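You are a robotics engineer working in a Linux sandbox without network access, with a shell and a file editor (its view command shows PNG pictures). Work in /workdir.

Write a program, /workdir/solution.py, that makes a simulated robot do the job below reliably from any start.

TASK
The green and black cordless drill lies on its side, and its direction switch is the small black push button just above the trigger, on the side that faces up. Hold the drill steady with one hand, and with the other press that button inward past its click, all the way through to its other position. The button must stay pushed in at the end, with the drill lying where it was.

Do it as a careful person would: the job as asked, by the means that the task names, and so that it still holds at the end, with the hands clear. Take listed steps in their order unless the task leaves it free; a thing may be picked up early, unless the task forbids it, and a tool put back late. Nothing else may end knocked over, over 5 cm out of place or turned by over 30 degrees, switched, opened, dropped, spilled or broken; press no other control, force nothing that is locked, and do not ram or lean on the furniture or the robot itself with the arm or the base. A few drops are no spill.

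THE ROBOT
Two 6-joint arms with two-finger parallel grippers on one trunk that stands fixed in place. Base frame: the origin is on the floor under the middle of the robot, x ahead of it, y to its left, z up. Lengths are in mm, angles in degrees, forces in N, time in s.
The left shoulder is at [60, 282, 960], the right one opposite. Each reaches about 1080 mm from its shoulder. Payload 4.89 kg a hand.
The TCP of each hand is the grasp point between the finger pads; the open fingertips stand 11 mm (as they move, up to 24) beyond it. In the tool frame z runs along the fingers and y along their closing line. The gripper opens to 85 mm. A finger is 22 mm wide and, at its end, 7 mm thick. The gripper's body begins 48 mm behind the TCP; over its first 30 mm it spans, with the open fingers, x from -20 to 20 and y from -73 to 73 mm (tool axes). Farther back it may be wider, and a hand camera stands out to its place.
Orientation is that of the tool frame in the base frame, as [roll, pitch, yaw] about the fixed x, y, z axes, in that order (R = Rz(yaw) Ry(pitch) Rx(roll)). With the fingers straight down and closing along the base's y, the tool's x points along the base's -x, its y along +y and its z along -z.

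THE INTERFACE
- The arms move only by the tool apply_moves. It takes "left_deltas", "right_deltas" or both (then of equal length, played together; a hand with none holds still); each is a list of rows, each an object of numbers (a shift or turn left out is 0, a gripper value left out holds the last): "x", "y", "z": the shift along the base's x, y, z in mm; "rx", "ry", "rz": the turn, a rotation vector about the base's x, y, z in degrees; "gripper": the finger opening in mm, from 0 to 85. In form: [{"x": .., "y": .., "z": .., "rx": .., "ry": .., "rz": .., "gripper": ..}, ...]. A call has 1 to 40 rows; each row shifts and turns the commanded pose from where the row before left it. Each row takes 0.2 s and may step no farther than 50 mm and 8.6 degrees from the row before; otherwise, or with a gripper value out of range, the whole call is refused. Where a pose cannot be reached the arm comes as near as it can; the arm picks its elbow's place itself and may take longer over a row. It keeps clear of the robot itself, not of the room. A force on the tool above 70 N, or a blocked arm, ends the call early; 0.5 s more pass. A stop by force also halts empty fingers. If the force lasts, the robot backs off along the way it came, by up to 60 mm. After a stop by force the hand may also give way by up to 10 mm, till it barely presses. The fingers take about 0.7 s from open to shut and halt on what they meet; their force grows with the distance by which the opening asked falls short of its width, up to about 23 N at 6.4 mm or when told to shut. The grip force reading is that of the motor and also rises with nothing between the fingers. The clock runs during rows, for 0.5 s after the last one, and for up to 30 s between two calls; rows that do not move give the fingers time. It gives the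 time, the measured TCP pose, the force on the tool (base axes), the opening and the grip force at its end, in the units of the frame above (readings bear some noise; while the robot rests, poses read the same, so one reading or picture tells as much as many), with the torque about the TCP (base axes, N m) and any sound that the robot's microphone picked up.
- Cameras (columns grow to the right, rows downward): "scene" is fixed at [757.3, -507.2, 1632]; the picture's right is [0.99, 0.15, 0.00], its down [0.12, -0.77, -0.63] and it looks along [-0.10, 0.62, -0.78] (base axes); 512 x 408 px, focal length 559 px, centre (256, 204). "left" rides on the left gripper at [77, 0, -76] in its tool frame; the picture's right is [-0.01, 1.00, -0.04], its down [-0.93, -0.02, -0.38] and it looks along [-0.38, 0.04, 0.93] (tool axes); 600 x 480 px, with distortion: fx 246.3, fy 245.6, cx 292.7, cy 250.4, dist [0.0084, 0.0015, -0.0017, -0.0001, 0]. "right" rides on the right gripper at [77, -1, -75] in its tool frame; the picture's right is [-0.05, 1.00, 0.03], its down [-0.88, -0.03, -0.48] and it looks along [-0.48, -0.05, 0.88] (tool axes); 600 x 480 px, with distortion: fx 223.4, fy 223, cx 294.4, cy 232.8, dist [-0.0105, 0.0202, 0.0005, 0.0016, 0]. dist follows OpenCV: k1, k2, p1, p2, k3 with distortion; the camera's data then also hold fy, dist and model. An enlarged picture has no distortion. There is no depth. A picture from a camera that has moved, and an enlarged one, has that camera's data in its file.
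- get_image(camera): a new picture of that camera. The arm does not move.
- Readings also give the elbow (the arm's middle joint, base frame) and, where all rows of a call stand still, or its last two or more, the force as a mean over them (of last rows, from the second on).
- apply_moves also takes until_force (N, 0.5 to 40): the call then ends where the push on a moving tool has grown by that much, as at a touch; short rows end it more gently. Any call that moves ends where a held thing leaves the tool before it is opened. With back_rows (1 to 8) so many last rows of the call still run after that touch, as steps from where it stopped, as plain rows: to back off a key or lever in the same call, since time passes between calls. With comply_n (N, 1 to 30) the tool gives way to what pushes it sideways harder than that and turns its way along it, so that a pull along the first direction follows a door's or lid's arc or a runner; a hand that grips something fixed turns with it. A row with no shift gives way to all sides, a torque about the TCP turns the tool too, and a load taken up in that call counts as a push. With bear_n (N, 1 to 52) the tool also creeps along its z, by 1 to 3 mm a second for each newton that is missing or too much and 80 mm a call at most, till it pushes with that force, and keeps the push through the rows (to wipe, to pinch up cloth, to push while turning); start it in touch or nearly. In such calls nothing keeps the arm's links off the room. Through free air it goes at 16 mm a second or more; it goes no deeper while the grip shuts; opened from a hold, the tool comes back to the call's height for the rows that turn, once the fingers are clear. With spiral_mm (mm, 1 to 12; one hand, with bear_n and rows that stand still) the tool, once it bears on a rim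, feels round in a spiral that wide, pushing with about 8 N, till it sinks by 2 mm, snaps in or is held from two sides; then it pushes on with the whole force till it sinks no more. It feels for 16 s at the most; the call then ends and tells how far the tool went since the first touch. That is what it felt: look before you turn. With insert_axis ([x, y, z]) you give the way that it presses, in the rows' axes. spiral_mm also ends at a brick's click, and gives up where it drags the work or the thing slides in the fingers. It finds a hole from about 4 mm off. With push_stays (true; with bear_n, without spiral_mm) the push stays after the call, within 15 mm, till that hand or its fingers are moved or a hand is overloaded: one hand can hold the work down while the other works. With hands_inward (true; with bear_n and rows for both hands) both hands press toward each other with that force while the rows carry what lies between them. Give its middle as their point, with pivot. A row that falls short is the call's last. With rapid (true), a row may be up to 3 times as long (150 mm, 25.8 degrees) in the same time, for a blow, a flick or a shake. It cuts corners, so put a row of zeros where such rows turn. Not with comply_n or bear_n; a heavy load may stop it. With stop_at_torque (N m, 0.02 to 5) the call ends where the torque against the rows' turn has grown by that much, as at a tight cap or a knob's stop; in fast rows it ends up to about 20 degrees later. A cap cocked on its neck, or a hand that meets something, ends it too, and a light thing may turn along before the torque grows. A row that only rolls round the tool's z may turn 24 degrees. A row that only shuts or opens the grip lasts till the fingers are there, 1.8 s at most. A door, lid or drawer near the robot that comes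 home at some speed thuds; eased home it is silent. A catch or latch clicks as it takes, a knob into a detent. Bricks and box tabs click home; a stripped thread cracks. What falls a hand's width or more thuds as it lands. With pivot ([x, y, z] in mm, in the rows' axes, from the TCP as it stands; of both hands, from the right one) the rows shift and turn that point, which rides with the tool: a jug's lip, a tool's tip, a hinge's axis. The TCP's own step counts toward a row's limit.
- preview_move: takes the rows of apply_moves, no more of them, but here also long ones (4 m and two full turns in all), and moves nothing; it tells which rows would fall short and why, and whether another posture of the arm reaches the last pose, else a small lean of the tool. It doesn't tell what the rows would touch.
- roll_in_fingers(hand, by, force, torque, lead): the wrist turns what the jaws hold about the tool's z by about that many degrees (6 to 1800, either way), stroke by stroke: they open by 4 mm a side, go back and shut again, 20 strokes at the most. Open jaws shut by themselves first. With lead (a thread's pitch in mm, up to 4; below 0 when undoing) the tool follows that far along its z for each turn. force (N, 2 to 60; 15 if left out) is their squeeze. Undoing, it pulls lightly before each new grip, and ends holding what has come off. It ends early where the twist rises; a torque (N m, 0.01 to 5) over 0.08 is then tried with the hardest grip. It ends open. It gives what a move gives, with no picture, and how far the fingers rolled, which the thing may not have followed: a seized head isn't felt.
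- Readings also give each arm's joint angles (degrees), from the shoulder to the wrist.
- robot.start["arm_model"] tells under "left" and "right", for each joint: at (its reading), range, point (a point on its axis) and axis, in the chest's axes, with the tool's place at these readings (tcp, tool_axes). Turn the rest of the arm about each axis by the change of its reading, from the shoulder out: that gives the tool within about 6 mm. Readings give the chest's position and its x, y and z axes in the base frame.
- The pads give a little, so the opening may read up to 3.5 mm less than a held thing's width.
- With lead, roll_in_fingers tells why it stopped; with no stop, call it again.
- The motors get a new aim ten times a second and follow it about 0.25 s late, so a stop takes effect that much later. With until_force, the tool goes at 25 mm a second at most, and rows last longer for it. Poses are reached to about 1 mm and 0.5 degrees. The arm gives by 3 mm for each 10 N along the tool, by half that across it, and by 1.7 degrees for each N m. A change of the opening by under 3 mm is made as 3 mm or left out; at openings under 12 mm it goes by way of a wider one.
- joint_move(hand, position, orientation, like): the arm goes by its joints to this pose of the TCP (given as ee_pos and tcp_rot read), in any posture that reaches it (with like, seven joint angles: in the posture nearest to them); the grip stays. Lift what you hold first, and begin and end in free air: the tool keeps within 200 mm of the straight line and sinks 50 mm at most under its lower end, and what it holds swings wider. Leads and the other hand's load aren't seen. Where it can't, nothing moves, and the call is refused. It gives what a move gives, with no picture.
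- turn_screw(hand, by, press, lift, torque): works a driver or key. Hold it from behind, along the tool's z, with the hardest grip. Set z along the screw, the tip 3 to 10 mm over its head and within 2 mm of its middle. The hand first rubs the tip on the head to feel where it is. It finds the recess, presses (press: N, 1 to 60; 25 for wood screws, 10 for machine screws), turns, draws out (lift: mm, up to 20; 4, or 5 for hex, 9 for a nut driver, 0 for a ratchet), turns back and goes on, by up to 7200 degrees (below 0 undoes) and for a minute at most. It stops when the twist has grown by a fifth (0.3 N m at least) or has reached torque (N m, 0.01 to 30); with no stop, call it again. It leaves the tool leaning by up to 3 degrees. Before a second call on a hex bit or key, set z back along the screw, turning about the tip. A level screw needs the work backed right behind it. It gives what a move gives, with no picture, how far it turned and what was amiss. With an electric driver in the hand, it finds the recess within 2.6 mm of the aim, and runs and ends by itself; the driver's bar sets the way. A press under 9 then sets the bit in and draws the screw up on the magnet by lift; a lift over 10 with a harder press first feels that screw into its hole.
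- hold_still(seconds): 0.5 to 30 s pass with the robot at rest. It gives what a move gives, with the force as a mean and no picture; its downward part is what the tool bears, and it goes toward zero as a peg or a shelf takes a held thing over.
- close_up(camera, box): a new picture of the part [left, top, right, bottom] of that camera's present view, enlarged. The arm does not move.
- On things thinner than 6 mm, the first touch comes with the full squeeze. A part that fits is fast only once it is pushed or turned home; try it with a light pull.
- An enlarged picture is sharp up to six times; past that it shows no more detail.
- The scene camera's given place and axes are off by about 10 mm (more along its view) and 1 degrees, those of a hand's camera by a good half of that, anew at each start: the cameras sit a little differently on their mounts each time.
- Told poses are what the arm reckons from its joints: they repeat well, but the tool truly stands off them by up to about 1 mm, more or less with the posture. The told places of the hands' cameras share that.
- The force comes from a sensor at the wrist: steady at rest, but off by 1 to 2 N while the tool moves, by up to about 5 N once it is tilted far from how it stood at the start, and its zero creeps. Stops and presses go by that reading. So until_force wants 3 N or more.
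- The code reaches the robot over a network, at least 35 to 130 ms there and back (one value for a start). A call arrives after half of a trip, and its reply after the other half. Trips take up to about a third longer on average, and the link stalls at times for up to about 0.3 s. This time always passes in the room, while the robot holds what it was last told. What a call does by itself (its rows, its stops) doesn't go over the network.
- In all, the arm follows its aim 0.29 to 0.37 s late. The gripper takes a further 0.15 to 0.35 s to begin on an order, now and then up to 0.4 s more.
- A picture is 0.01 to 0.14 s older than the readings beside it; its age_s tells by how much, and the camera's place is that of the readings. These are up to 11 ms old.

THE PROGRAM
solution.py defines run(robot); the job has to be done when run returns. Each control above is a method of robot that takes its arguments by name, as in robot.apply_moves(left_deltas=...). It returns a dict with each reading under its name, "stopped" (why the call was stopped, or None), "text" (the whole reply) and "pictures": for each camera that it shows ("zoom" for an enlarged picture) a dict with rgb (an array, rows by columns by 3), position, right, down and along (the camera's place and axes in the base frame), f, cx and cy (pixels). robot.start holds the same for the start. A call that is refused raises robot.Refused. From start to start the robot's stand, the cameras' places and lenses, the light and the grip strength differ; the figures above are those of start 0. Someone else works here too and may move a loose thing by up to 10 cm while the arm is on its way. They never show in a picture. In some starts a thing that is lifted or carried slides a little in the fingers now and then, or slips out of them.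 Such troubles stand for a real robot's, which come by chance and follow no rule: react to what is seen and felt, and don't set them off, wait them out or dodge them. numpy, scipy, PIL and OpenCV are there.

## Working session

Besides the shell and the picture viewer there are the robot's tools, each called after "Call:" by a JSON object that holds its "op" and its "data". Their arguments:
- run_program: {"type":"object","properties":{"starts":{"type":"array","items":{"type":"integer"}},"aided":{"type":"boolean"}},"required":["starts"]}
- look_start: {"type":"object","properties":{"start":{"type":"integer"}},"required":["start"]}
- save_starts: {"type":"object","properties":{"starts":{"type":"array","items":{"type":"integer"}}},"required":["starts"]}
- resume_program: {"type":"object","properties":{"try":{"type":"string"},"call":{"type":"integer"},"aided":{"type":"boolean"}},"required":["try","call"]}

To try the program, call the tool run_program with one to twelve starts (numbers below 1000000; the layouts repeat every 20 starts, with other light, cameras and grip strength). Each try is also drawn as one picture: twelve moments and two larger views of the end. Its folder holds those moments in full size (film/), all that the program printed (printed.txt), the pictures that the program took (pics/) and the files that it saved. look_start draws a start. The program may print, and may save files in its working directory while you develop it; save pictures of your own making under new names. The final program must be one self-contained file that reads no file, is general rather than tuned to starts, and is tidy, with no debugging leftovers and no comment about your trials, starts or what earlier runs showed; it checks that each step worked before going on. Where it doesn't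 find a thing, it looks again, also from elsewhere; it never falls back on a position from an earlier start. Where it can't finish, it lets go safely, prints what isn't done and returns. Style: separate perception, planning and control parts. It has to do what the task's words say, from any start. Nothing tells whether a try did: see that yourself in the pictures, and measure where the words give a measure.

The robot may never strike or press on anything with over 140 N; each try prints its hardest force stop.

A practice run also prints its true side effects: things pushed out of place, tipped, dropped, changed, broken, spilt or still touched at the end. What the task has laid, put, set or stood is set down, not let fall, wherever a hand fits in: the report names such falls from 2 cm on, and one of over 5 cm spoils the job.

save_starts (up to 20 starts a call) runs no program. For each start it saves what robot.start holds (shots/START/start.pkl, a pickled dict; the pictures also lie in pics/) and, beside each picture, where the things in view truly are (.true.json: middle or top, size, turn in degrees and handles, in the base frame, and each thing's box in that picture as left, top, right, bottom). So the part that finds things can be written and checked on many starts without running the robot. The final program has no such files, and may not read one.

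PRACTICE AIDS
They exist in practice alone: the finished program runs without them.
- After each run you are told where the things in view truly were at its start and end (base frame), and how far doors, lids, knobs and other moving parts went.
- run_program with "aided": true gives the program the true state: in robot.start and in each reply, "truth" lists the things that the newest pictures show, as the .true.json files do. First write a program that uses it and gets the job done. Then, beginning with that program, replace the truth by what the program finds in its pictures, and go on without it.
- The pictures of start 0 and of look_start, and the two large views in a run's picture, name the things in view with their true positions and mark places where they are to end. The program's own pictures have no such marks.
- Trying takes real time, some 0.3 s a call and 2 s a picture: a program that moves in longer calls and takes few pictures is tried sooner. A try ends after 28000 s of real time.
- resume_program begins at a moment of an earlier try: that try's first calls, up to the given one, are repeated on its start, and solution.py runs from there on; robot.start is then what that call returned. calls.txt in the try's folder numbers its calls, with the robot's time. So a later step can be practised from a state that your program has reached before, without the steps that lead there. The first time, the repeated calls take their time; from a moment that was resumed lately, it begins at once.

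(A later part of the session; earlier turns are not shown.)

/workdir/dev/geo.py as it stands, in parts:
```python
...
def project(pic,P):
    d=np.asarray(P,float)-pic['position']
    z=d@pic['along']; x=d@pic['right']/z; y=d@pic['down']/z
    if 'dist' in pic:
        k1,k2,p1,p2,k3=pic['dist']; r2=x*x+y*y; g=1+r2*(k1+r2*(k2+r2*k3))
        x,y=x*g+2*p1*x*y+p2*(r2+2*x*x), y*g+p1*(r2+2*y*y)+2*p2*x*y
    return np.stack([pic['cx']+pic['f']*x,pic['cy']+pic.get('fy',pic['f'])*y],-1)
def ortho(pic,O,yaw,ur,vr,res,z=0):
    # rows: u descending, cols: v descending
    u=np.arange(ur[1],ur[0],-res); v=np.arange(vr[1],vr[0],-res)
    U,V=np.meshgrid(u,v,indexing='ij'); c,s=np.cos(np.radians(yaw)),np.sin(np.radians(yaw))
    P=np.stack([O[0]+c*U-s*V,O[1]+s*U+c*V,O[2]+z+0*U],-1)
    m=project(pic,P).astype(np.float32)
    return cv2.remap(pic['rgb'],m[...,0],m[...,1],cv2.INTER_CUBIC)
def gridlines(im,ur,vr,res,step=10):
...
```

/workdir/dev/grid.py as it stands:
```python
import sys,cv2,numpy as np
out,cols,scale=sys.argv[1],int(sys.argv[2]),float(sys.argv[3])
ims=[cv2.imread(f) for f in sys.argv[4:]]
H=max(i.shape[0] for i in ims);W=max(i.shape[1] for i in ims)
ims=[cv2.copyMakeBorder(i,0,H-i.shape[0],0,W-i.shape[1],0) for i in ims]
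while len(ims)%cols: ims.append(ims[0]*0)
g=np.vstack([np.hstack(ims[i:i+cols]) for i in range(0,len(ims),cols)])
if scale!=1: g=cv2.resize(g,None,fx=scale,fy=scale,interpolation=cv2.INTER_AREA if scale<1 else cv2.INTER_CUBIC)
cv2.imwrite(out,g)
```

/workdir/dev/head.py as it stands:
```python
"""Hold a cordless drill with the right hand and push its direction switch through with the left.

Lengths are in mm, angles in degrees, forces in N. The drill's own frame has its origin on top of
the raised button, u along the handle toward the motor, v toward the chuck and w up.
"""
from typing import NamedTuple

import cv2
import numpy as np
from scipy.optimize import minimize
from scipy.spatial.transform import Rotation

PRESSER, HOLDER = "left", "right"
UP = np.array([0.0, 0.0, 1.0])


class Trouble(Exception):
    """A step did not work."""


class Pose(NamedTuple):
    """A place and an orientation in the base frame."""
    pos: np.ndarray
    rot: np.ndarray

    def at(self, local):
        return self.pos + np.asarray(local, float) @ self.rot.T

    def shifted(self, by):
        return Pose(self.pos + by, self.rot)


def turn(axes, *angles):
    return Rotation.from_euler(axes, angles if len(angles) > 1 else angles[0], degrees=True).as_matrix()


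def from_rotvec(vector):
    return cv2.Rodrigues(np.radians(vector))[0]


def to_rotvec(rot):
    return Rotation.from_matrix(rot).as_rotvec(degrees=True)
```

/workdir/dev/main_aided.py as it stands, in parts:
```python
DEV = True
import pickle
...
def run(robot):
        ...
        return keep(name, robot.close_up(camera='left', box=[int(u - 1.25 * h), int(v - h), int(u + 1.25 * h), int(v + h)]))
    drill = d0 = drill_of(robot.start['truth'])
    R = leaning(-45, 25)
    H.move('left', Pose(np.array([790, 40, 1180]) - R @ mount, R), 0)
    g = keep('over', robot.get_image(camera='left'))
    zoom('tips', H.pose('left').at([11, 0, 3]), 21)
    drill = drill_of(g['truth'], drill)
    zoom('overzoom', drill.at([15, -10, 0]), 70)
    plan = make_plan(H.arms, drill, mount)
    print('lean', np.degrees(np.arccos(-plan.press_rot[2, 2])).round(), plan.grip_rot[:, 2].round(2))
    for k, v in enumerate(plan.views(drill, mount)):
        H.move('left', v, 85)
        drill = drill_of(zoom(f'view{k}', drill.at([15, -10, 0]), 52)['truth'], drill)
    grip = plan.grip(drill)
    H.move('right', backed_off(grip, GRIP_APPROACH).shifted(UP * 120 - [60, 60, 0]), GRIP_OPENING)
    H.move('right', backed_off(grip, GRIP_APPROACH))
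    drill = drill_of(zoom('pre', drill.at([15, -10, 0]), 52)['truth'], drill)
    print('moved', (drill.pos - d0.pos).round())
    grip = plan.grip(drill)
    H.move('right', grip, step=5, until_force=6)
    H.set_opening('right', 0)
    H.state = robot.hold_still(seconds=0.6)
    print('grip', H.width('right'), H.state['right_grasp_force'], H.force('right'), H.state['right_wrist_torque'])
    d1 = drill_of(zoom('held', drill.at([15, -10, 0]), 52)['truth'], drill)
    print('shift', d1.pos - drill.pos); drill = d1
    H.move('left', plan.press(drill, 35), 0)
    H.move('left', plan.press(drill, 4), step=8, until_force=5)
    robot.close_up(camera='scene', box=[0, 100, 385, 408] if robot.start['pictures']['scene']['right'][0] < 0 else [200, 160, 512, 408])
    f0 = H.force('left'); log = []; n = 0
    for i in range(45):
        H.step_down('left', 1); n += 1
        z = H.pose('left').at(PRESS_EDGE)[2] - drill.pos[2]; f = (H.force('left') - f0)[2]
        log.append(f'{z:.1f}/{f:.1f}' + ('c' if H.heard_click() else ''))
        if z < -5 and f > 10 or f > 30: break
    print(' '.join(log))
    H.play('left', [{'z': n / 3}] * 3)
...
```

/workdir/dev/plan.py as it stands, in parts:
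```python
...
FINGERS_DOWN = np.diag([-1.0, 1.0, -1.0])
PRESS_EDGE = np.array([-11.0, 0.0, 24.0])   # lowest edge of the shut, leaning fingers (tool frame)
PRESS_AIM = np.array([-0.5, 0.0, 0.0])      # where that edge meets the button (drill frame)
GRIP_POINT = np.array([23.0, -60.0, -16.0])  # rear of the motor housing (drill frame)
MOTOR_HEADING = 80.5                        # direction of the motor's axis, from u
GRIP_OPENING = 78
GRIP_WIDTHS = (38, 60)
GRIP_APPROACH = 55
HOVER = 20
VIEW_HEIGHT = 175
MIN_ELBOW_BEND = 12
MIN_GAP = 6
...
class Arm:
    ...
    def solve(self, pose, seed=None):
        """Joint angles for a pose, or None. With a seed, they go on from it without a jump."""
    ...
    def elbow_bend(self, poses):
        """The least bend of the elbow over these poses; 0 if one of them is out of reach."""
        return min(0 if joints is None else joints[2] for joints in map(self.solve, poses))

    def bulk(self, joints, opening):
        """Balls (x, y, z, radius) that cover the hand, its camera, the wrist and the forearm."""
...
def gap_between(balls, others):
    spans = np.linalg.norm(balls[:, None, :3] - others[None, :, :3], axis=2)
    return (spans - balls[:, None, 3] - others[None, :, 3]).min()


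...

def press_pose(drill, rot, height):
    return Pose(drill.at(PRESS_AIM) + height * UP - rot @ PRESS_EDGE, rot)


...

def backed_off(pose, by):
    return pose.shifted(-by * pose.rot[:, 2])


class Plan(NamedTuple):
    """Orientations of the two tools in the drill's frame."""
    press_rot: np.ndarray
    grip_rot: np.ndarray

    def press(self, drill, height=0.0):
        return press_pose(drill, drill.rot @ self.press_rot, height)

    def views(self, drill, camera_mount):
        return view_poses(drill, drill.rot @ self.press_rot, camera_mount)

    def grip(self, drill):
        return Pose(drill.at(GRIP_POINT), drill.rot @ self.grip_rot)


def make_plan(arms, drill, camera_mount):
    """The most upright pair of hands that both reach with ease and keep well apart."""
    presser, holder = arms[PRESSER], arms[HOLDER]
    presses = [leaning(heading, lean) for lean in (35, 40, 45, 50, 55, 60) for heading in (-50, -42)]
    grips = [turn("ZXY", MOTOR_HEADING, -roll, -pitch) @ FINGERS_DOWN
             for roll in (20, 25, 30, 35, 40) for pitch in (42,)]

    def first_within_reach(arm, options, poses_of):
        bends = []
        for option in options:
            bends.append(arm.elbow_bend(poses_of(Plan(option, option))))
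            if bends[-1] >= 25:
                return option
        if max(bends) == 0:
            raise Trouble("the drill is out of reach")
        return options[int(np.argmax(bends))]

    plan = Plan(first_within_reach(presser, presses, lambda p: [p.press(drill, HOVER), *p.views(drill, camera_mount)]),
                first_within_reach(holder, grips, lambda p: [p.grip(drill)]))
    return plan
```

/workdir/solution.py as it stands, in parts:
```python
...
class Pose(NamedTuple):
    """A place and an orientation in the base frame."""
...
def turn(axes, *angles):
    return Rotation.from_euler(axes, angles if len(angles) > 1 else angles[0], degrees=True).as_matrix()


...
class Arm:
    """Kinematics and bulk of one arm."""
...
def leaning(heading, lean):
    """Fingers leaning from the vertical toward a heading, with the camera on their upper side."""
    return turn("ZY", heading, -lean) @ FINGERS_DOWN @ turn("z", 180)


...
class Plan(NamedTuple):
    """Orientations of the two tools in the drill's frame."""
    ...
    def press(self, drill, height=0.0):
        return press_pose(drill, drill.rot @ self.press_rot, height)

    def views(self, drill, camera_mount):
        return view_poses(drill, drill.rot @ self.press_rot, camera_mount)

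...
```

```bash
cd /workdir; cd runs/007_start0/pics; python3 ../../../dev/grid.py ../../../dev/a.png 3 1 $(ls *_left.png | tail -n 1) $(ls *_zoom.png | sed -n '1p;3p;4p;7p;8p'); cd /workdir; python3 - <<'E'
import pickle,json,time,numpy as np
from solution import *
for s in (13,17):
    st=pickle.load(open(f'shots/{s}/start.pkl','rb')); t=json.load(open(f'shots/{s}/pics/000_scene.true.json'))['things'][0]
    D=turn('z',t['yaw']+90); d=Pose(np.array(t['handles'][0])+D@np.array([58.6,10,25]),D); a=Arm(st,'left'); m=np.array([77,0,-76.])
    a.limits[2,0]=3; a.limits[5]=(-190,190)
    for lean in (45,50,55,60):
        for h in (-50,-42,-35):
            p=Plan(leaning(h,lean),None)
            print(s,lean,h,[None if q is None else q[[2,3,5]].round().tolist() for q in map(a.solve,[p.press(d,0),p.press(d,20),*p.views(d,m)])])
E
```

```text
13 45 -50 [None, None, [32.0, 142.0, 152.0], None]
13 45 -42 [[13.0, 138.0, 158.0], [13.0, 136.0, 158.0], [33.0, 146.0, 160.0], [9.0, 132.0, 156.0]]
13 45 -35 [[18.0, 142.0, 165.0], [17.0, 141.0, 165.0], [33.0, 147.0, 166.0], [21.0, 140.0, 162.0]]
13 50 -50 [[15.0, 141.0, 152.0], [15.0, 140.0, 152.0], [32.0, 148.0, 154.0], None]
13 50 -42 [[22.0, 149.0, 160.0], [22.0, 147.0, 160.0], [33.0, 152.0, 161.0], [8.0, 138.0, 158.0]]
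13 50 -35 [[25.0, 152.0, 166.0], [25.0, 151.0, 166.0], [32.0, 154.0, 168.0], [21.0, 146.0, 164.0]]
13 55 -50 [[20.0, 151.0, 154.0], [21.0, 150.0, 154.0], [31.0, 154.0, 156.0], None]
13 55 -42 [[26.0, 158.0, 161.0], [27.0, 156.0, 161.0], [31.0, 158.0, 163.0], None]
13 55 -35 [[29.0, 161.0, 167.0], [30.0, 160.0, 167.0], [31.0, 159.0, 169.0], [18.0, 152.0, 165.0]]
13 60 -50 [[22.0, 159.0, 157.0], [23.0, 158.0, 157.0], [27.0, 159.0, 159.0], None]
13 60 -42 [[28.0, 166.0, 163.0], [29.0, 165.0, 163.0], [28.0, 163.0, 165.0], None]
13 60 -35 [[31.0, 169.0, 168.0], [32.0, 168.0, 168.0], [28.0, 164.0, 170.0], [12.0, 155.0, 167.0]]
17 45 -50 [None, None, [33.0, 142.0, 152.0], None]
17 45 -42 [[15.0, 138.0, 159.0], [14.0, 137.0, 159.0], [34.0, 146.0, 160.0], [11.0, 133.0, 156.0]]
17 45 -35 [[19.0, 142.0, 165.0], [18.0, 141.0, 165.0], [33.0, 147.0, 167.0], [22.0, 140.0, 163.0]]
17 50 -50 [[16.0, 142.0, 152.0], [16.0, 141.0, 152.0], [33.0, 148.0, 154.0], None]
17 50 -42 [[23.0, 149.0, 160.0], [23.0, 148.0, 160.0], [33.0, 152.0, 162.0], [11.0, 139.0, 158.0]]
17 50 -35 [[26.0, 153.0, 166.0], [26.0, 151.0, 166.0], [33.0, 154.0, 168.0], [22.0, 147.0, 164.0]]
17 55 -50 [[22.0, 151.0, 155.0], [22.0, 150.0, 155.0], [31.0, 154.0, 157.0], None]
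17 55 -42 [[27.0, 158.0, 162.0], [28.0, 157.0, 162.0], [32.0, 158.0, 164.0], [5.0, 143.0, 160.0]]
17 55 -35 [[30.0, 162.0, 167.0], [30.0, 160.0, 167.0], [31.0, 159.0, 169.0], [19.0, 152.0, 166.0]]
17 60 -50 [[24.0, 160.0, 157.0], [25.0, 159.0, 157.0], [28.0, 160.0, 159.0], None]
17 60 -42 [[29.0, 166.0, 164.0], [30.0, 165.0, 164.0], [29.0, 163.0, 166.0], None]
17 60 -35 [[32.0, 170.0, 169.0], [33.0, 168.0, 169.0], [28.0, 164.0, 170.0], [14.0, 156.0, 167.0]]
```

View /workdir/dev/a.png

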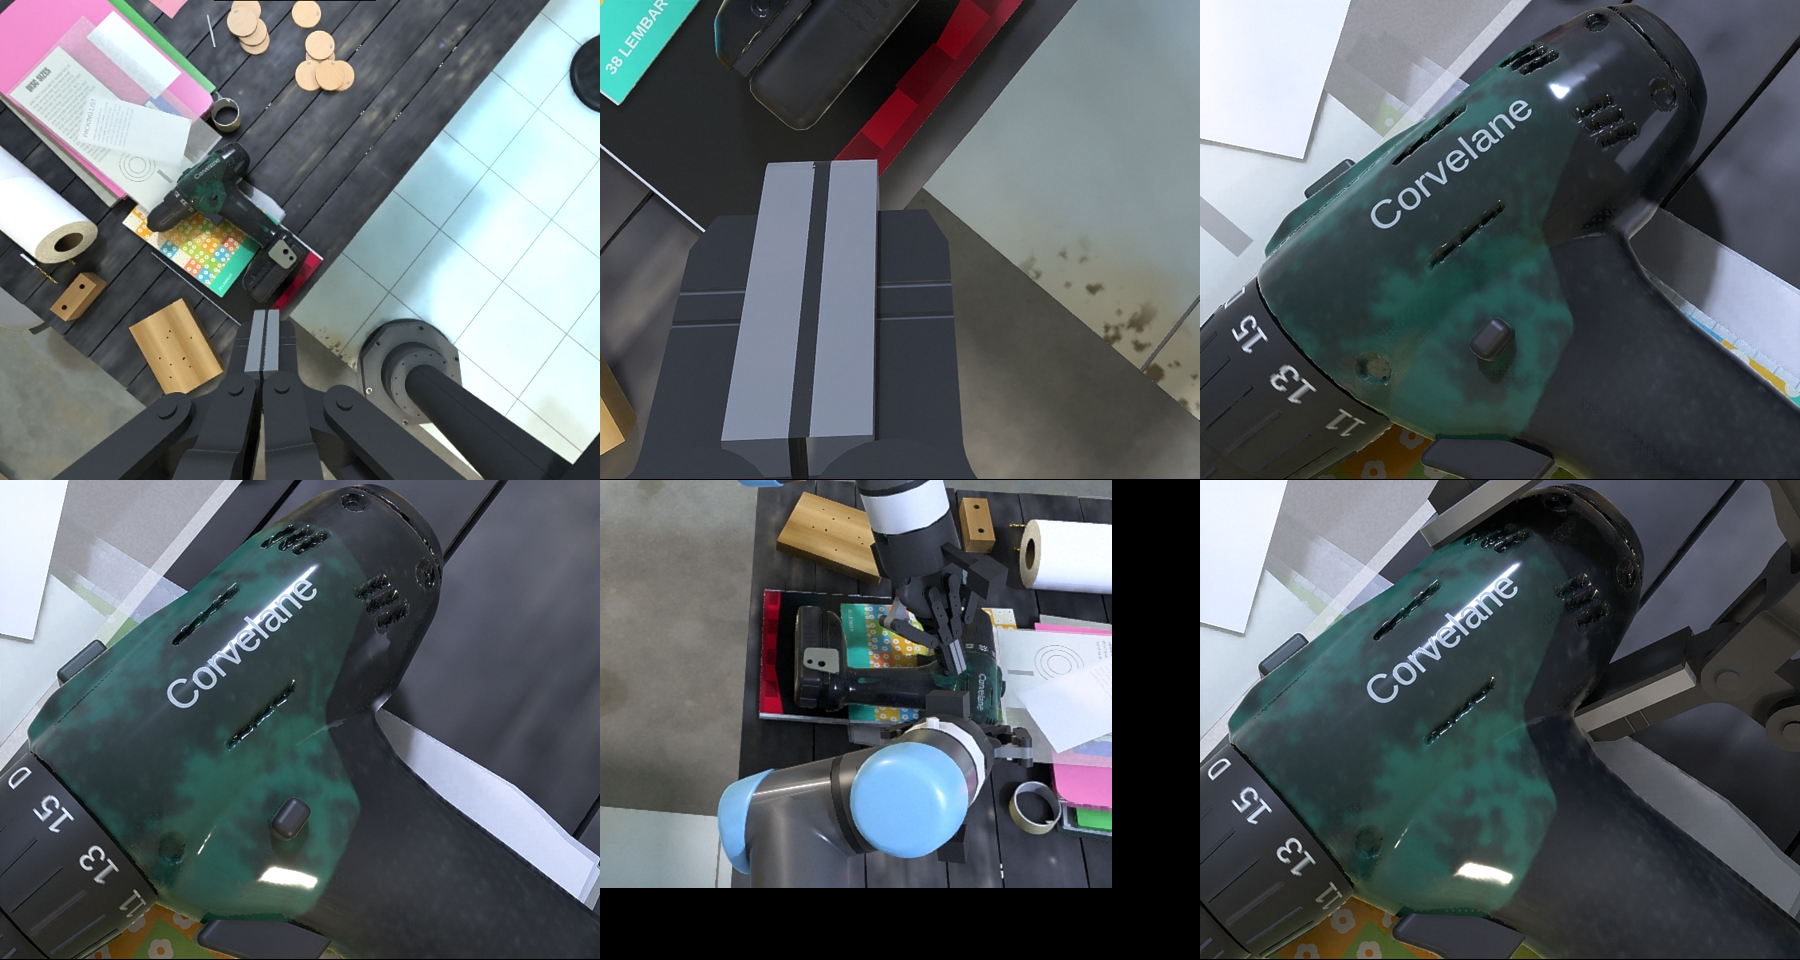

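```bash
cd /workdir; python3 - <<'E'
s=open('dev/plan.py').read()
s=s.replace('GRIP_POINT = np.array([23.0, -60.0, -16.0])  # rear of the motor housing (drill frame)','GRIP_POINT = np.array([19.3, -61.0, -25.0])  # on the motor\'s axis, near its rear (drill frame)\nGRIP_SHALLOW = 9                            # keeps the fingertips off what the drill lies on')
s=s.replace('GRIP_OPENING = 78','GRIP_OPENING = 72')
i=s.index('def press_pose'); 
s=s[:i]+'''def backed_off(pose, by):
    return pose.shifted(-by * pose.rot[:, 2])


def press_pose(drill, stance, height):
    """The presser's pose with its lowest edge that high over the button; stance: heading, lean."""
    rot = drill.rot @ leaning(*stance)
    return Pose(drill.at(PRESS_AIM) + height * UP - rot @ PRESS_EDGE, rot)


def view_pose(arm, drill, stance, camera_mount, side, back=25):
    """The presser's pose with its camera over the button, set to the arm's left by side."""
    rot = drill.rot @ leaning(*stance)
    outward = (drill.pos - arm.points[0]) * [1, 1, 0]
    outward /= np.linalg.norm(outward)
    camera = drill.pos + VIEW_HEIGHT * UP - back * outward + side * np.cross(UP, outward)
    return Pose(camera - rot @ camera_mount, rot)


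def grip_pose(drill, roll):
    """The holder's pose astride the rear of the motor, rolled about the motor's axis."""
    motor = drill.rot @ turn("ZX", MOTOR_HEADING, -roll)
    return Pose(drill.at(GRIP_POINT) + GRIP_SHALLOW * motor[:, 2], motor @ turn("y", -GRIP_PITCH) @ FINGERS_DOWN)


def easiest(options, bend_of):
    """The first option that leaves the elbow well bent, else the one that bends it most."""
    bends = []
    for option in options:
        bends.append(bend_of(option))
        if bends[-1] >= EASY_ELBOW_BEND:
            return option
    if not any(bends):
        raise Trouble("the drill is out of reach")
    return options[int(np.argmax(bends))]


def choose_stances(arms, drill, camera_mount):
    """The presser's heading and lean and the holder's roll: upright, within reach and apart."""
    presser, holder = arms[PRESSER], arms[HOLDER]
    roll = easiest((20, 25, 30, 35), lambda roll: holder.elbow_bend([grip_pose(drill, roll)]))
    obstacle = holder.bulk(holder.solve(grip_pose(drill, roll)), GRIP_OPENING)

    def presser_bend(stance):
        presses = [press_pose(drill, stance, height) for height in (-8, HOVER)]
        bend = presser.elbow_bend(presses + [view_pose(presser, drill, stance, camera_mount, side)
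                                             for side in VIEW_SIDES])
        clear = bend and all(gap_between(presser.bulk(presser.solve(pose), 0), obstacle) > 2 * MIN_GAP
                             for pose in presses)
        return bend if clear else 0

    stances = [(heading, lean) for lean in (35, 40, 45, 50, 55, 60) for heading in (-50, -42, -35, -60, -25)]
    return easiest(stances, presser_bend), roll


'''
s=s.replace('GRIP_OPENING = 72','GRIP_PITCH = 42\nGRIP_OPENING = 72').replace('HOVER = 20','HOVER = 35').replace('VIEW_HEIGHT = 175','VIEW_HEIGHT = 175\nVIEW_SIDES = (-45, 45)').replace('MIN_ELBOW_BEND = 12','MIN_ELBOW_BEND = 10\nEASY_ELBOW_BEND = 24')
open('dev/plan.py','w').write(s)
s=open('dev/main_aided.py').read()
s=s.replace("plan = make_plan(H.arms, drill, mount)","stance, roll = choose_stances(H.arms, drill, mount)\n    views = lambda: [view_pose(H.arms['left'], drill, stance, mount, s) for s in VIEW_SIDES]")
s=s.replace("print('lean', np.degrees(np.arccos(-plan.press_rot[2, 2])).round(), plan.grip_rot[:, 2].round(2))","print(stance, roll)")
s=s.replace("plan.views(drill, mount)","views()").replace("plan.grip(drill)","grip_pose(drill, roll)").replace("plan.press(drill,","press_pose(drill, stance,").replace('DEV = True','DEV = False')
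s=s.replace("    robot.close_up(camera='scene'","    if 0: robot.close_up(camera='scene'")
open('dev/main_aided.py','w').write(s)
E
cat dev/head.py dev/plan.py dev/ctl.py dev/main_aided.py > solution.py; python3 - <<'E'
import pickle,json,time,numpy as np
from solution import *
for s in range(20):
    st=pickle.load(open(f'shots/{s}/start.pkl','rb')); t=json.load(open(f'shots/{s}/pics/000_scene.true.json'))['things'][0]
    D=turn('z',t['yaw']+90); d=Pose(np.array(t['handles'][0])+D@np.array([58.6,10,25]),D); arms={h:Arm(st,h) for h in('left','right')}
    m=np.array([77,0,-76.]); sn,roll=choose_stances(arms,d,m)
    hb=arms['right'].bulk(arms['right'].solve(grip_pose(d,roll)),72); a=arms['left']
    print(s,sn,roll,[round(gap_between(hb,a.bulk(a.solve(x),w))) for x,w in [(press_pose(d,sn,-6),0),(press_pose(d,sn,35),85),(view_pose(a,d,sn,m,45),85),(view_pose(a,d,sn,m,-45),85)]],a.solve(press_pose(d,sn,0))[[2,5]].round())
E
```

```text
0 (-50, 35) 20 [40, 26, 88, 45] [ 57. 149.]
1 (-50, 35) 20 [40, 26, 89, 43] [ 73. 145.]
2 (-50, 35) 20 [40, 26, 89, 41] [ 46. 145.]
3 (-50, 35) 25 [42, 22, 85, 35] [ 52. 147.]
4 (-50, 35) 20 [40, 26, 88, 43] [ 75. 145.]
5 (-50, 35) 20 [40, 26, 89, 42] [ 56. 145.]
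6 (-42, 35) 20 [40, 21, 82, 37] [ 29. 155.]
7 (-50, 35) 20 [40, 26, 89, 42] [ 46. 146.]
8 (-50, 35) 20 [40, 26, 88, 43] [ 50. 147.]
9 (-50, 35) 25 [42, 22, 85, 37] [ 53. 149.]
10 (-42, 35) 20 [40, 21, 82, 39] [ 27. 157.]
11 (-50, 35) 20 [40, 26, 88, 44] [ 39. 149.]
12 (-50, 35) 20 [40, 26, 88, 45] [ 67. 149.]
13 (-35, 50) 20 [41, 21, 57, 6] [ 25. 166.]
14 (-50, 35) 20 [40, 26, 89, 42] [ 40. 145.]
15 (-50, 35) 20 [40, 26, 88, 45] [ 69. 148.]
16 (-50, 35) 20 [40, 26, 88, 46] [ 64. 150.]
17 (-35, 50) 20 [41, 21, 57, 6] [ 26. 166.]
18 (-50, 35) 20 [40, 26, 89, 41] [ 32. 145.]
19 (-50, 35) 20 [40, 26, 88, 45] [ 71. 148.]
```

Call:
{"op": "run_program", "data": {"starts": [13,3,17,18], "aided": true}}

```text
start 13: the program ran to its end; ended at 56 s after 41 calls; force stops 0; side effects: none; picture: runs/008_start13/film.png
truly, at the start (base frame, mm): cordless drill middle [927.0, -141.0, 810.0], turned -97.0 degrees; drill battery middle [837.0, -99.0, 807.0], turned -97.0 degrees; sanded wooden disc middle [975.0, -451.0, 772.0], turned -87.0 degrees; sanded wooden disc middle [982.0, -468.0, 775.0], turned -87.0 degrees
truly, at the end (base frame, mm): cordless drill middle [925.0, -140.0, 810.0], turned -97.0 degrees; drill direction switch middle [969.0, -139.0, 805.0], slid to -3.0 (shut -3.0, open 3.0); drill trigger middle [958.0, -115.0, 808.0], slid to -0.0 (shut 0.0, open 8.0); drill torque collar middle [1010.0, -104.0, 809.0], turned to 288.0 degrees (shut 0.0, open 288.0); small tape roll middle [1019.0, -266.0, 780.0], turned -107.0 degrees; chuck sleeve middle [1019.0, -75.0, 809.0], turned to 0.0 degrees (shut 0.0, open 180.0); drill chuck middle [1020.0, -72.0, 809.0], turned to 0.0 degrees (shut 0.0, open 360.0); patterned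 exercise book cover middle [978.0, -95.0, 783.0], turned to -0.0 degrees (shut 0.0, open 175.0); drill speed slider middle [1029.0, -149.0, 809.0], slid to 0.0 (shut 0.0, open 10.0); patterned exercise book middle [978.0, -97.0, 781.0], turned -94.0 degrees; stapled order booklet middle [978.0, -126.0, 772.0], turned -90.0 degrees; paper receipt middle [1053.0, -100.0, 783.0], its own corners [[1035.0, -55.0, 783.0], [1025.0, -139.0, 783.0], [1071.0, -145.0, 783.0], [1081.0, -61.0, 783.0]], 100% lying open; black cash book cover middle [899.0, -82.0, 779.0], turned to -0.0 degrees (shut 0.0, open 175.0); black cash book middle [899.0, -84.0, 775.0], turned -96.0 degrees; drill battery middle [836.0, -98.0, 807.0], turned -97.0 degrees; white paper sheet middle [1127.0, -164.0, 806.0], its own corners [[1044.0, -156.0, 806.0], [1071.0, -226.0, 806.0], [1211.0, -172.0, 806.0], [1184.0, -102.0, 806.0]], 100% lying open
truly, parts that move: black cash book cover turns from 0 (shut) to 175 (open) degrees: -0 at the start, -0 to -0 on the way, -0 at the end; drill trigger slides from 0 (shut) to 8 (open) mm: -0 at the start, -0 to -0 on the way, -0 at the end; drill chuck turns from 0 (shut) to 360 (open) degrees: 0 at the start, 0 to 0 on the way, 0 at the end; chuck sleeve turns from 0 (shut) to 180 (open) degrees: 0 at the start, 0 to 0 on the way, 0 at the end; patterned exercise book cover turns from 0 (shut) to 175 (open) degrees: -0 at the start, -0 to -0 on the way, -0 at the end; drill torque collar turns from 0 (shut) to 288 (open) degrees: 288 at the start, 288 to 288 on the way, 288 at the end; drill direction switch slides from -3 (shut) to 3 (open) mm: 3 at the start, -3 to 3 on the way, -3 at the end; drill speed slider slides from 0 (shut) to 10 (open) mm: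 0 at the start, 0 to 0 on the way, 0 at the end
(-35, 50) 20
moved [-0. -1.  0.]
grip 53.6 21.6 [ 0.3 -0.3  0.2] [0.29, -0.07, 0.04]
shift [-2.  0.  0.]
3.5/0.5 2.6/0.1 1.9/0.5 1.0/0.8 0.0/0.9 -0.1/3.1 -0.2/4.5 -0.3/5.7 -0.4/7.2 -0.3/8.5 -6.0/2.2c -6.0/3.8 -6.0/3.9 -6.1/5.3 -6.1/6.6 -6.2/7.8 -6.3/9.1 -6.4/10.5

start 3: the program ran to its end; ended at 61 s after 41 calls; force stops 0; side effects: none; picture: runs/008_start3/film.png
truly, at the start (base frame, mm): cordless drill middle [920.0, 77.0, 820.0], turned -85.0 degrees
truly, at the end (base frame, mm): cordless drill middle [919.0, 77.0, 820.0], turned -85.0 degrees; drill direction switch middle [960.0, 88.0, 815.0], slid to -3.0 (shut -3.0, open 3.0); drill trigger middle [946.0, 108.0, 817.0], slid to -0.0 (shut 0.0, open 8.0); drill torque collar middle [994.0, 129.0, 818.0], turned to 288.0 degrees (shut 0.0, open 288.0); chuck sleeve middle [997.0, 160.0, 818.0], turned to 0.0 degrees (shut 0.0, open 180.0); drill chuck middle [997.0, 164.0, 818.0], turned to 0.0 degrees (shut 0.0, open 360.0); small tape roll middle [1050.0, -30.0, 790.0], turned -134.0 degrees; patterned exercise book cover middle [962.0, 133.0, 792.0], turned to -0.0 degrees (shut 0.0, open 175.0); drill speed slider middle [1021.0, 89.0, 818.0], slid to -0.0 (shut 0.0, open 10.0); patterned exercise book middle [962.0, 132.0, 790.0], turned -82.0 degrees; black cash book cover middle [890.0, 130.0, 788.0], turned to -0.0 degrees (shut 0.0, open 175.0); black cash book middle [890.0, 128.0, 785.0], turned -85.0 degrees; stapled order booklet middle [979.0, 106.0, 782.0], turned -79.0 degrees; drill battery middle [823.0, 100.0, 816.0], turned -85.0 degrees; paper receipt middle [1047.0, 146.0, 792.0], its own corners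 [[1020.0, 187.0, 792.0], [1027.0, 102.0, 792.0], [1073.0, 106.0, 792.0], [1066.0, 191.0, 792.0]], 100% lying open; sanded wooden disc middle [1086.0, -145.0, 784.0], turned -68.0 degrees
truly, parts that move: drill trigger slides from 0 (shut) to 8 (open) mm: -0 at the start, -0 to -0 on the way, -0 at the end; black cash book cover turns from 0 (shut) to 175 (open) degrees: -0 at the start, -0 to -0 on the way, -0 at the end; drill torque collar turns from 0 (shut) to 288 (open) degrees: 288 at the start, 288 to 288 on the way, 288 at the end; patterned exercise book cover turns from 0 (shut) to 175 (open) degrees: -0 at the start, -0 to -0 on the way, -0 at the end; chuck sleeve turns from 0 (shut) to 180 (open) degrees: 0 at the start, 0 to 0 on the way, 0 at the end; drill direction switch slides from -3 (shut) to 3 (open) mm: 3 at the start, -3 to 3 on the way, -3 at the end; drill chuck turns from 0 (shut) to 360 (open) degrees: 0 at the start, 0 to 0 on the way, 0 at the end; drill speed slider slides from 0 (shut) to 10 (open) mm: 0 at the start, 0 to 0 on the way, -0 at the end
(-50, 35) 25
moved [-1. -0.  0.]
grip 53.9 36.0 [-0.7 -1.5  2.9] [0.09, -0.02, 0.04]
shift [-1.  0.  0.]
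2.9/0.0 1.9/-0.2 1.0/-0.4 0.4/-0.4 -0.5/0.3 -0.7/3.1 -0.7/3.1 -0.8/4.3 -1.0/6.3 -6.0/-0.2c -6.3/0.8 -6.4/3.1 -6.5/5.2 -6.5/5.0 -6.9/6.6 -7.0/8.1 -7.0/9.5 -7.0/10.8

start 17: the program ran to its end; ended at 62 s after 43 calls; force stops 0; side effects: none; picture: runs/008_start17/film.png
truly, at the start (base frame, mm): cordless drill middle [921.0, -146.0, 815.0], turned -97.0 degrees; drill battery middle [832.0, -105.0, 812.0], turned -97.0 degrees
truly, at the end (base frame, mm): cordless drill middle [921.0, -146.0, 815.0], turned -97.0 degrees; drill direction switch middle [964.0, -144.0, 810.0], slid to -3.0 (shut -3.0, open 3.0); drill trigger middle [953.0, -121.0, 813.0], slid to -0.0 (shut 0.0, open 8.0); drill torque collar middle [1005.0, -110.0, 813.0], turned to 288.0 degrees (shut 0.0, open 288.0); chuck sleeve middle [1014.0, -80.0, 813.0], turned to 0.0 degrees (shut 0.0, open 180.0); drill chuck middle [1015.0, -77.0, 813.0], turned to 0.0 degrees (shut 0.0, open 360.0); patterned exercise book cover middle [974.0, -100.0, 787.0], turned to -0.0 degrees (shut 0.0, open 175.0); patterned exercise book middle [974.0, -102.0, 785.0], turned -94.0 degrees; drill speed slider middle [1024.0, -154.0, 814.0], slid to 0.0 (shut 0.0, open 10.0); small tape roll middle [1044.0, -275.0, 785.0], turned -58.0 degrees; stapled order booklet middle [986.0, -130.0, 778.0], turned -90.0 degrees; black cash book cover middle [905.0, -90.0, 784.0], turned to -0.0 degrees (shut 0.0, open 175.0); black cash book middle [905.0, -91.0, 781.0], turned -96.0 degrees; paper receipt middle [1061.0, -104.0, 788.0], its own corners [[1043.0, -59.0, 788.0], [1033.0, -143.0, 788.0], [1078.0, -149.0, 787.0], [1088.0, -64.0, 787.0]], 100% lying open; drill battery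 middle [831.0, -105.0, 812.0], turned -97.0 degrees; white paper sheet middle [1134.0, -167.0, 811.0], its own corners [[1050.0, -160.0, 811.0], [1078.0, -229.0, 811.0], [1217.0, -175.0, 811.0], [1190.0, -105.0, 811.0]], 100% lying open
truly, parts that move: black cash book cover turns from 0 (shut) to 175 (open) degrees: -0 at the start, -0 to -0 on the way, -0 at the end; drill trigger slides from 0 (shut) to 8 (open) mm: -0 at the start, -0 to -0 on the way, -0 at the end; drill chuck turns from 0 (shut) to 360 (open) degrees: 0 at the start, 0 to 0 on the way, 0 at the end; chuck sleeve turns from 0 (shut) to 180 (open) degrees: 0 at the start, 0 to 0 on the way, 0 at the end; patterned exercise book cover turns from 0 (shut) to 175 (open) degrees: -0 at the start, -0 to -0 on the way, -0 at the end; drill torque collar turns from 0 (shut) to 288 (open) degrees: 288 at the start, 288 to 288 on the way, 288 at the end; drill speed slider slides from 0 (shut) to 10 (open) mm: 0 at the start, 0 to 0 on the way, 0 at the end; drill direction switch slides from -3 (shut) to 3 (open) mm: 3 at the start, -3 to 3 on the way, -3 at the end
(-35, 50) 20
moved [-1.  0.  0.]
grip 53.7 21.6 [-1.2  1.5  0. ] [-0.18, -0.39, -0.16]
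shift [0. 0. 0.]
3.7/-0.2 2.5/-0.4 1.8/-0.5 0.8/0.2 -0.3/-0.1 -1.2/0.2 -1.3/2.5 -4.2/0.3c -4.5/0.0 -4.6/1.9 -7.0/0.1c -6.9/0.1 -7.4/2.4 -7.4/3.7 -7.6/4.9 -7.7/6.6 -7.8/7.8 -7.9/9.1 -7.9/9.2 -7.9/12.1

start 18: the program ran to its end; ended at 53 s after 40 calls; force stops 0; side effects: none; picture: runs/008_start18/film.png
truly, at the start (base frame, mm): cordless drill middle [931.0, -9.0, 807.0], turned -92.0 degrees
truly, at the end (base frame, mm): cordless drill middle [930.0, -8.0, 807.0], turned -92.0 degrees; drill direction switch middle [973.0, -3.0, 802.0], slid to -3.0 (shut -3.0, open 3.0); drill trigger middle [961.0, 19.0, 805.0], slid to -0.0 (shut 0.0, open 8.0); chuck sleeve middle [1018.0, 64.0, 805.0], turned to 0.0 degrees (shut 0.0, open 180.0); drill chuck middle [1018.0, 68.0, 805.0], turned to -0.0 degrees (shut 0.0, open 360.0); drill torque collar middle [1011.0, 34.0, 805.0], turned to 288.0 degrees (shut 0.0, open 288.0); drill speed slider middle [1034.0, -9.0, 805.0], slid to -0.0 (shut 0.0, open 10.0); patterned exercise book cover middle [980.0, 41.0, 779.0], turned to -0.0 degrees (shut 0.0, open 175.0); patterned exercise book middle [980.0, 39.0, 777.0], turned -89.0 degrees; black cash book cover middle [909.0, 47.0, 775.0], turned to -0.0 degrees (shut 0.0, open 175.0); small tape roll middle [1067.0, -141.0, 777.0], turned -88.0 degrees; black cash book middle [909.0, 45.0, 772.0], turned -92.0 degrees; stapled order booklet middle [988.0, 13.0, 769.0], turned -86.0 degrees; drill battery middle [838.0, 26.0, 804.0], turned -92.0 degrees; paper receipt middle [1061.0, 45.0, 780.0], its own corners [[1040.0, 88.0, 780.0], [1036.0, 3.0, 779.0], [1082.0, 1.0, 779.0], [1086.0, 86.0, 779.0]], 100% lying open; sanded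 wooden disc middle [989.0, -263.0, 770.0], turned -116.0 degrees
truly, parts that move: black cash book cover turns from 0 (shut) to 175 (open) degrees: -0 at the start, -0 to -0 on the way, -0 at the end; drill trigger slides from 0 (shut) to 8 (open) mm: -0 at the start, -0 to -0 on the way, -0 at the end; patterned exercise book cover turns from 0 (shut) to 175 (open) degrees: -0 at the start, -0 to -0 on the way, -0 at the end; drill torque collar turns from 0 (shut) to 288 (open) degrees: 288 at the start, 288 to 288 on the way, 288 at the end; chuck sleeve turns from 0 (shut) to 180 (open) degrees: 0 at the start, 0 to 0 on the way, 0 at the end; drill chuck turns from 0 (shut) to 360 (open) degrees: 0 at the start, 0 to 0 on the way, -0 at the end; drill direction switch slides from -3 (shut) to 3 (open) mm: 3 at the start, -3 to 3 on the way, -3 at the end; drill speed slider slides from 0 (shut) to 10 (open) mm: 0 at the start, 0 to 0 on the way, -0 at the end
(-50, 35) 20
moved [-1. -1.  0.]
grip 53.7 36.4 [-1.7 -1.3 -0.6] [0.21, -0.25, -0.06]
shift [-1.  1.  0.]
3.5/0.4 2.5/0.8 1.4/0.3 0.4/0.2 -0.1/1.4 -0.2/2.8 -0.2/4.3 -0.4/5.7 -0.5/7.0 -3.8/3.5c -3.8/4.1 -6.1/2.7c -6.1/4.2 -6.2/5.7 -6.3/7.3 -6.4/9.0 -6.4/10.4
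```

```bash
cd /workdir; cat > dev/t7.py <<'E'
import pickle,sys,glob; sys.path.insert(0,'dev')
from geo import *
ims=[];ims2=[]
for f in ['runs/007_start0']+sorted(glob.glob('runs/008_*')):
    d=pickle.load(open(f+'/data.pkl','rb')); e=d['tips']; pic=e['pic']; p,R=e['pose']
    res=0.12; ur=(-28,38); vr=(-20,20)
    U,V=np.meshgrid(np.arange(ur[1],ur[0],-res),np.arange(vr[1],vr[0],-res),indexing='ij')
    m=project(pic,p+U[...,None]*R[:,2]-V[...,None]*R[:,1]+11*R[:,0]).astype(np.float32)
    ims.append(gridlines(cv2.remap(pic['rgb'],m[...,0],m[...,1],cv2.INTER_CUBIC),ur,vr,res,5))
    t={t['name']:t for t in d['view0']['truth']}
    e=d['view0']; B=t['drill direction switch']['handles'][0]; print(f,pic['f'],e['pic']['f'],t['drill torque collar']['axis'],t['cordless drill']['yaw'])
    ims2.append(cv2.resize(ortho(e['pic'],B,t['cordless drill']['yaw']+90,(-20,60),(-50,30),0.24,z=4),(334,334)))
cv2.imwrite('dev/a.png',np.vstack([np.hstack(ims),np.hstack(ims2)])[:,:,::-1])
E
python3 dev/t7.py
```

```text
runs/007_start0 1109.2 822.9 [0.11, 0.99, 0.0] -87.0
runs/008_start13 1112.8 775.6 [0.29, 0.96, 0.0] -97.0
runs/008_start17 1150.7 806.9 [0.28, 0.96, 0.0] -97.0
runs/008_start18 1127.6 792.0 [0.21, 0.98, 0.0] -92.0
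runs/008_start3 1188.7 824.5 [0.09, 1.0, 0.0] -85.0
```

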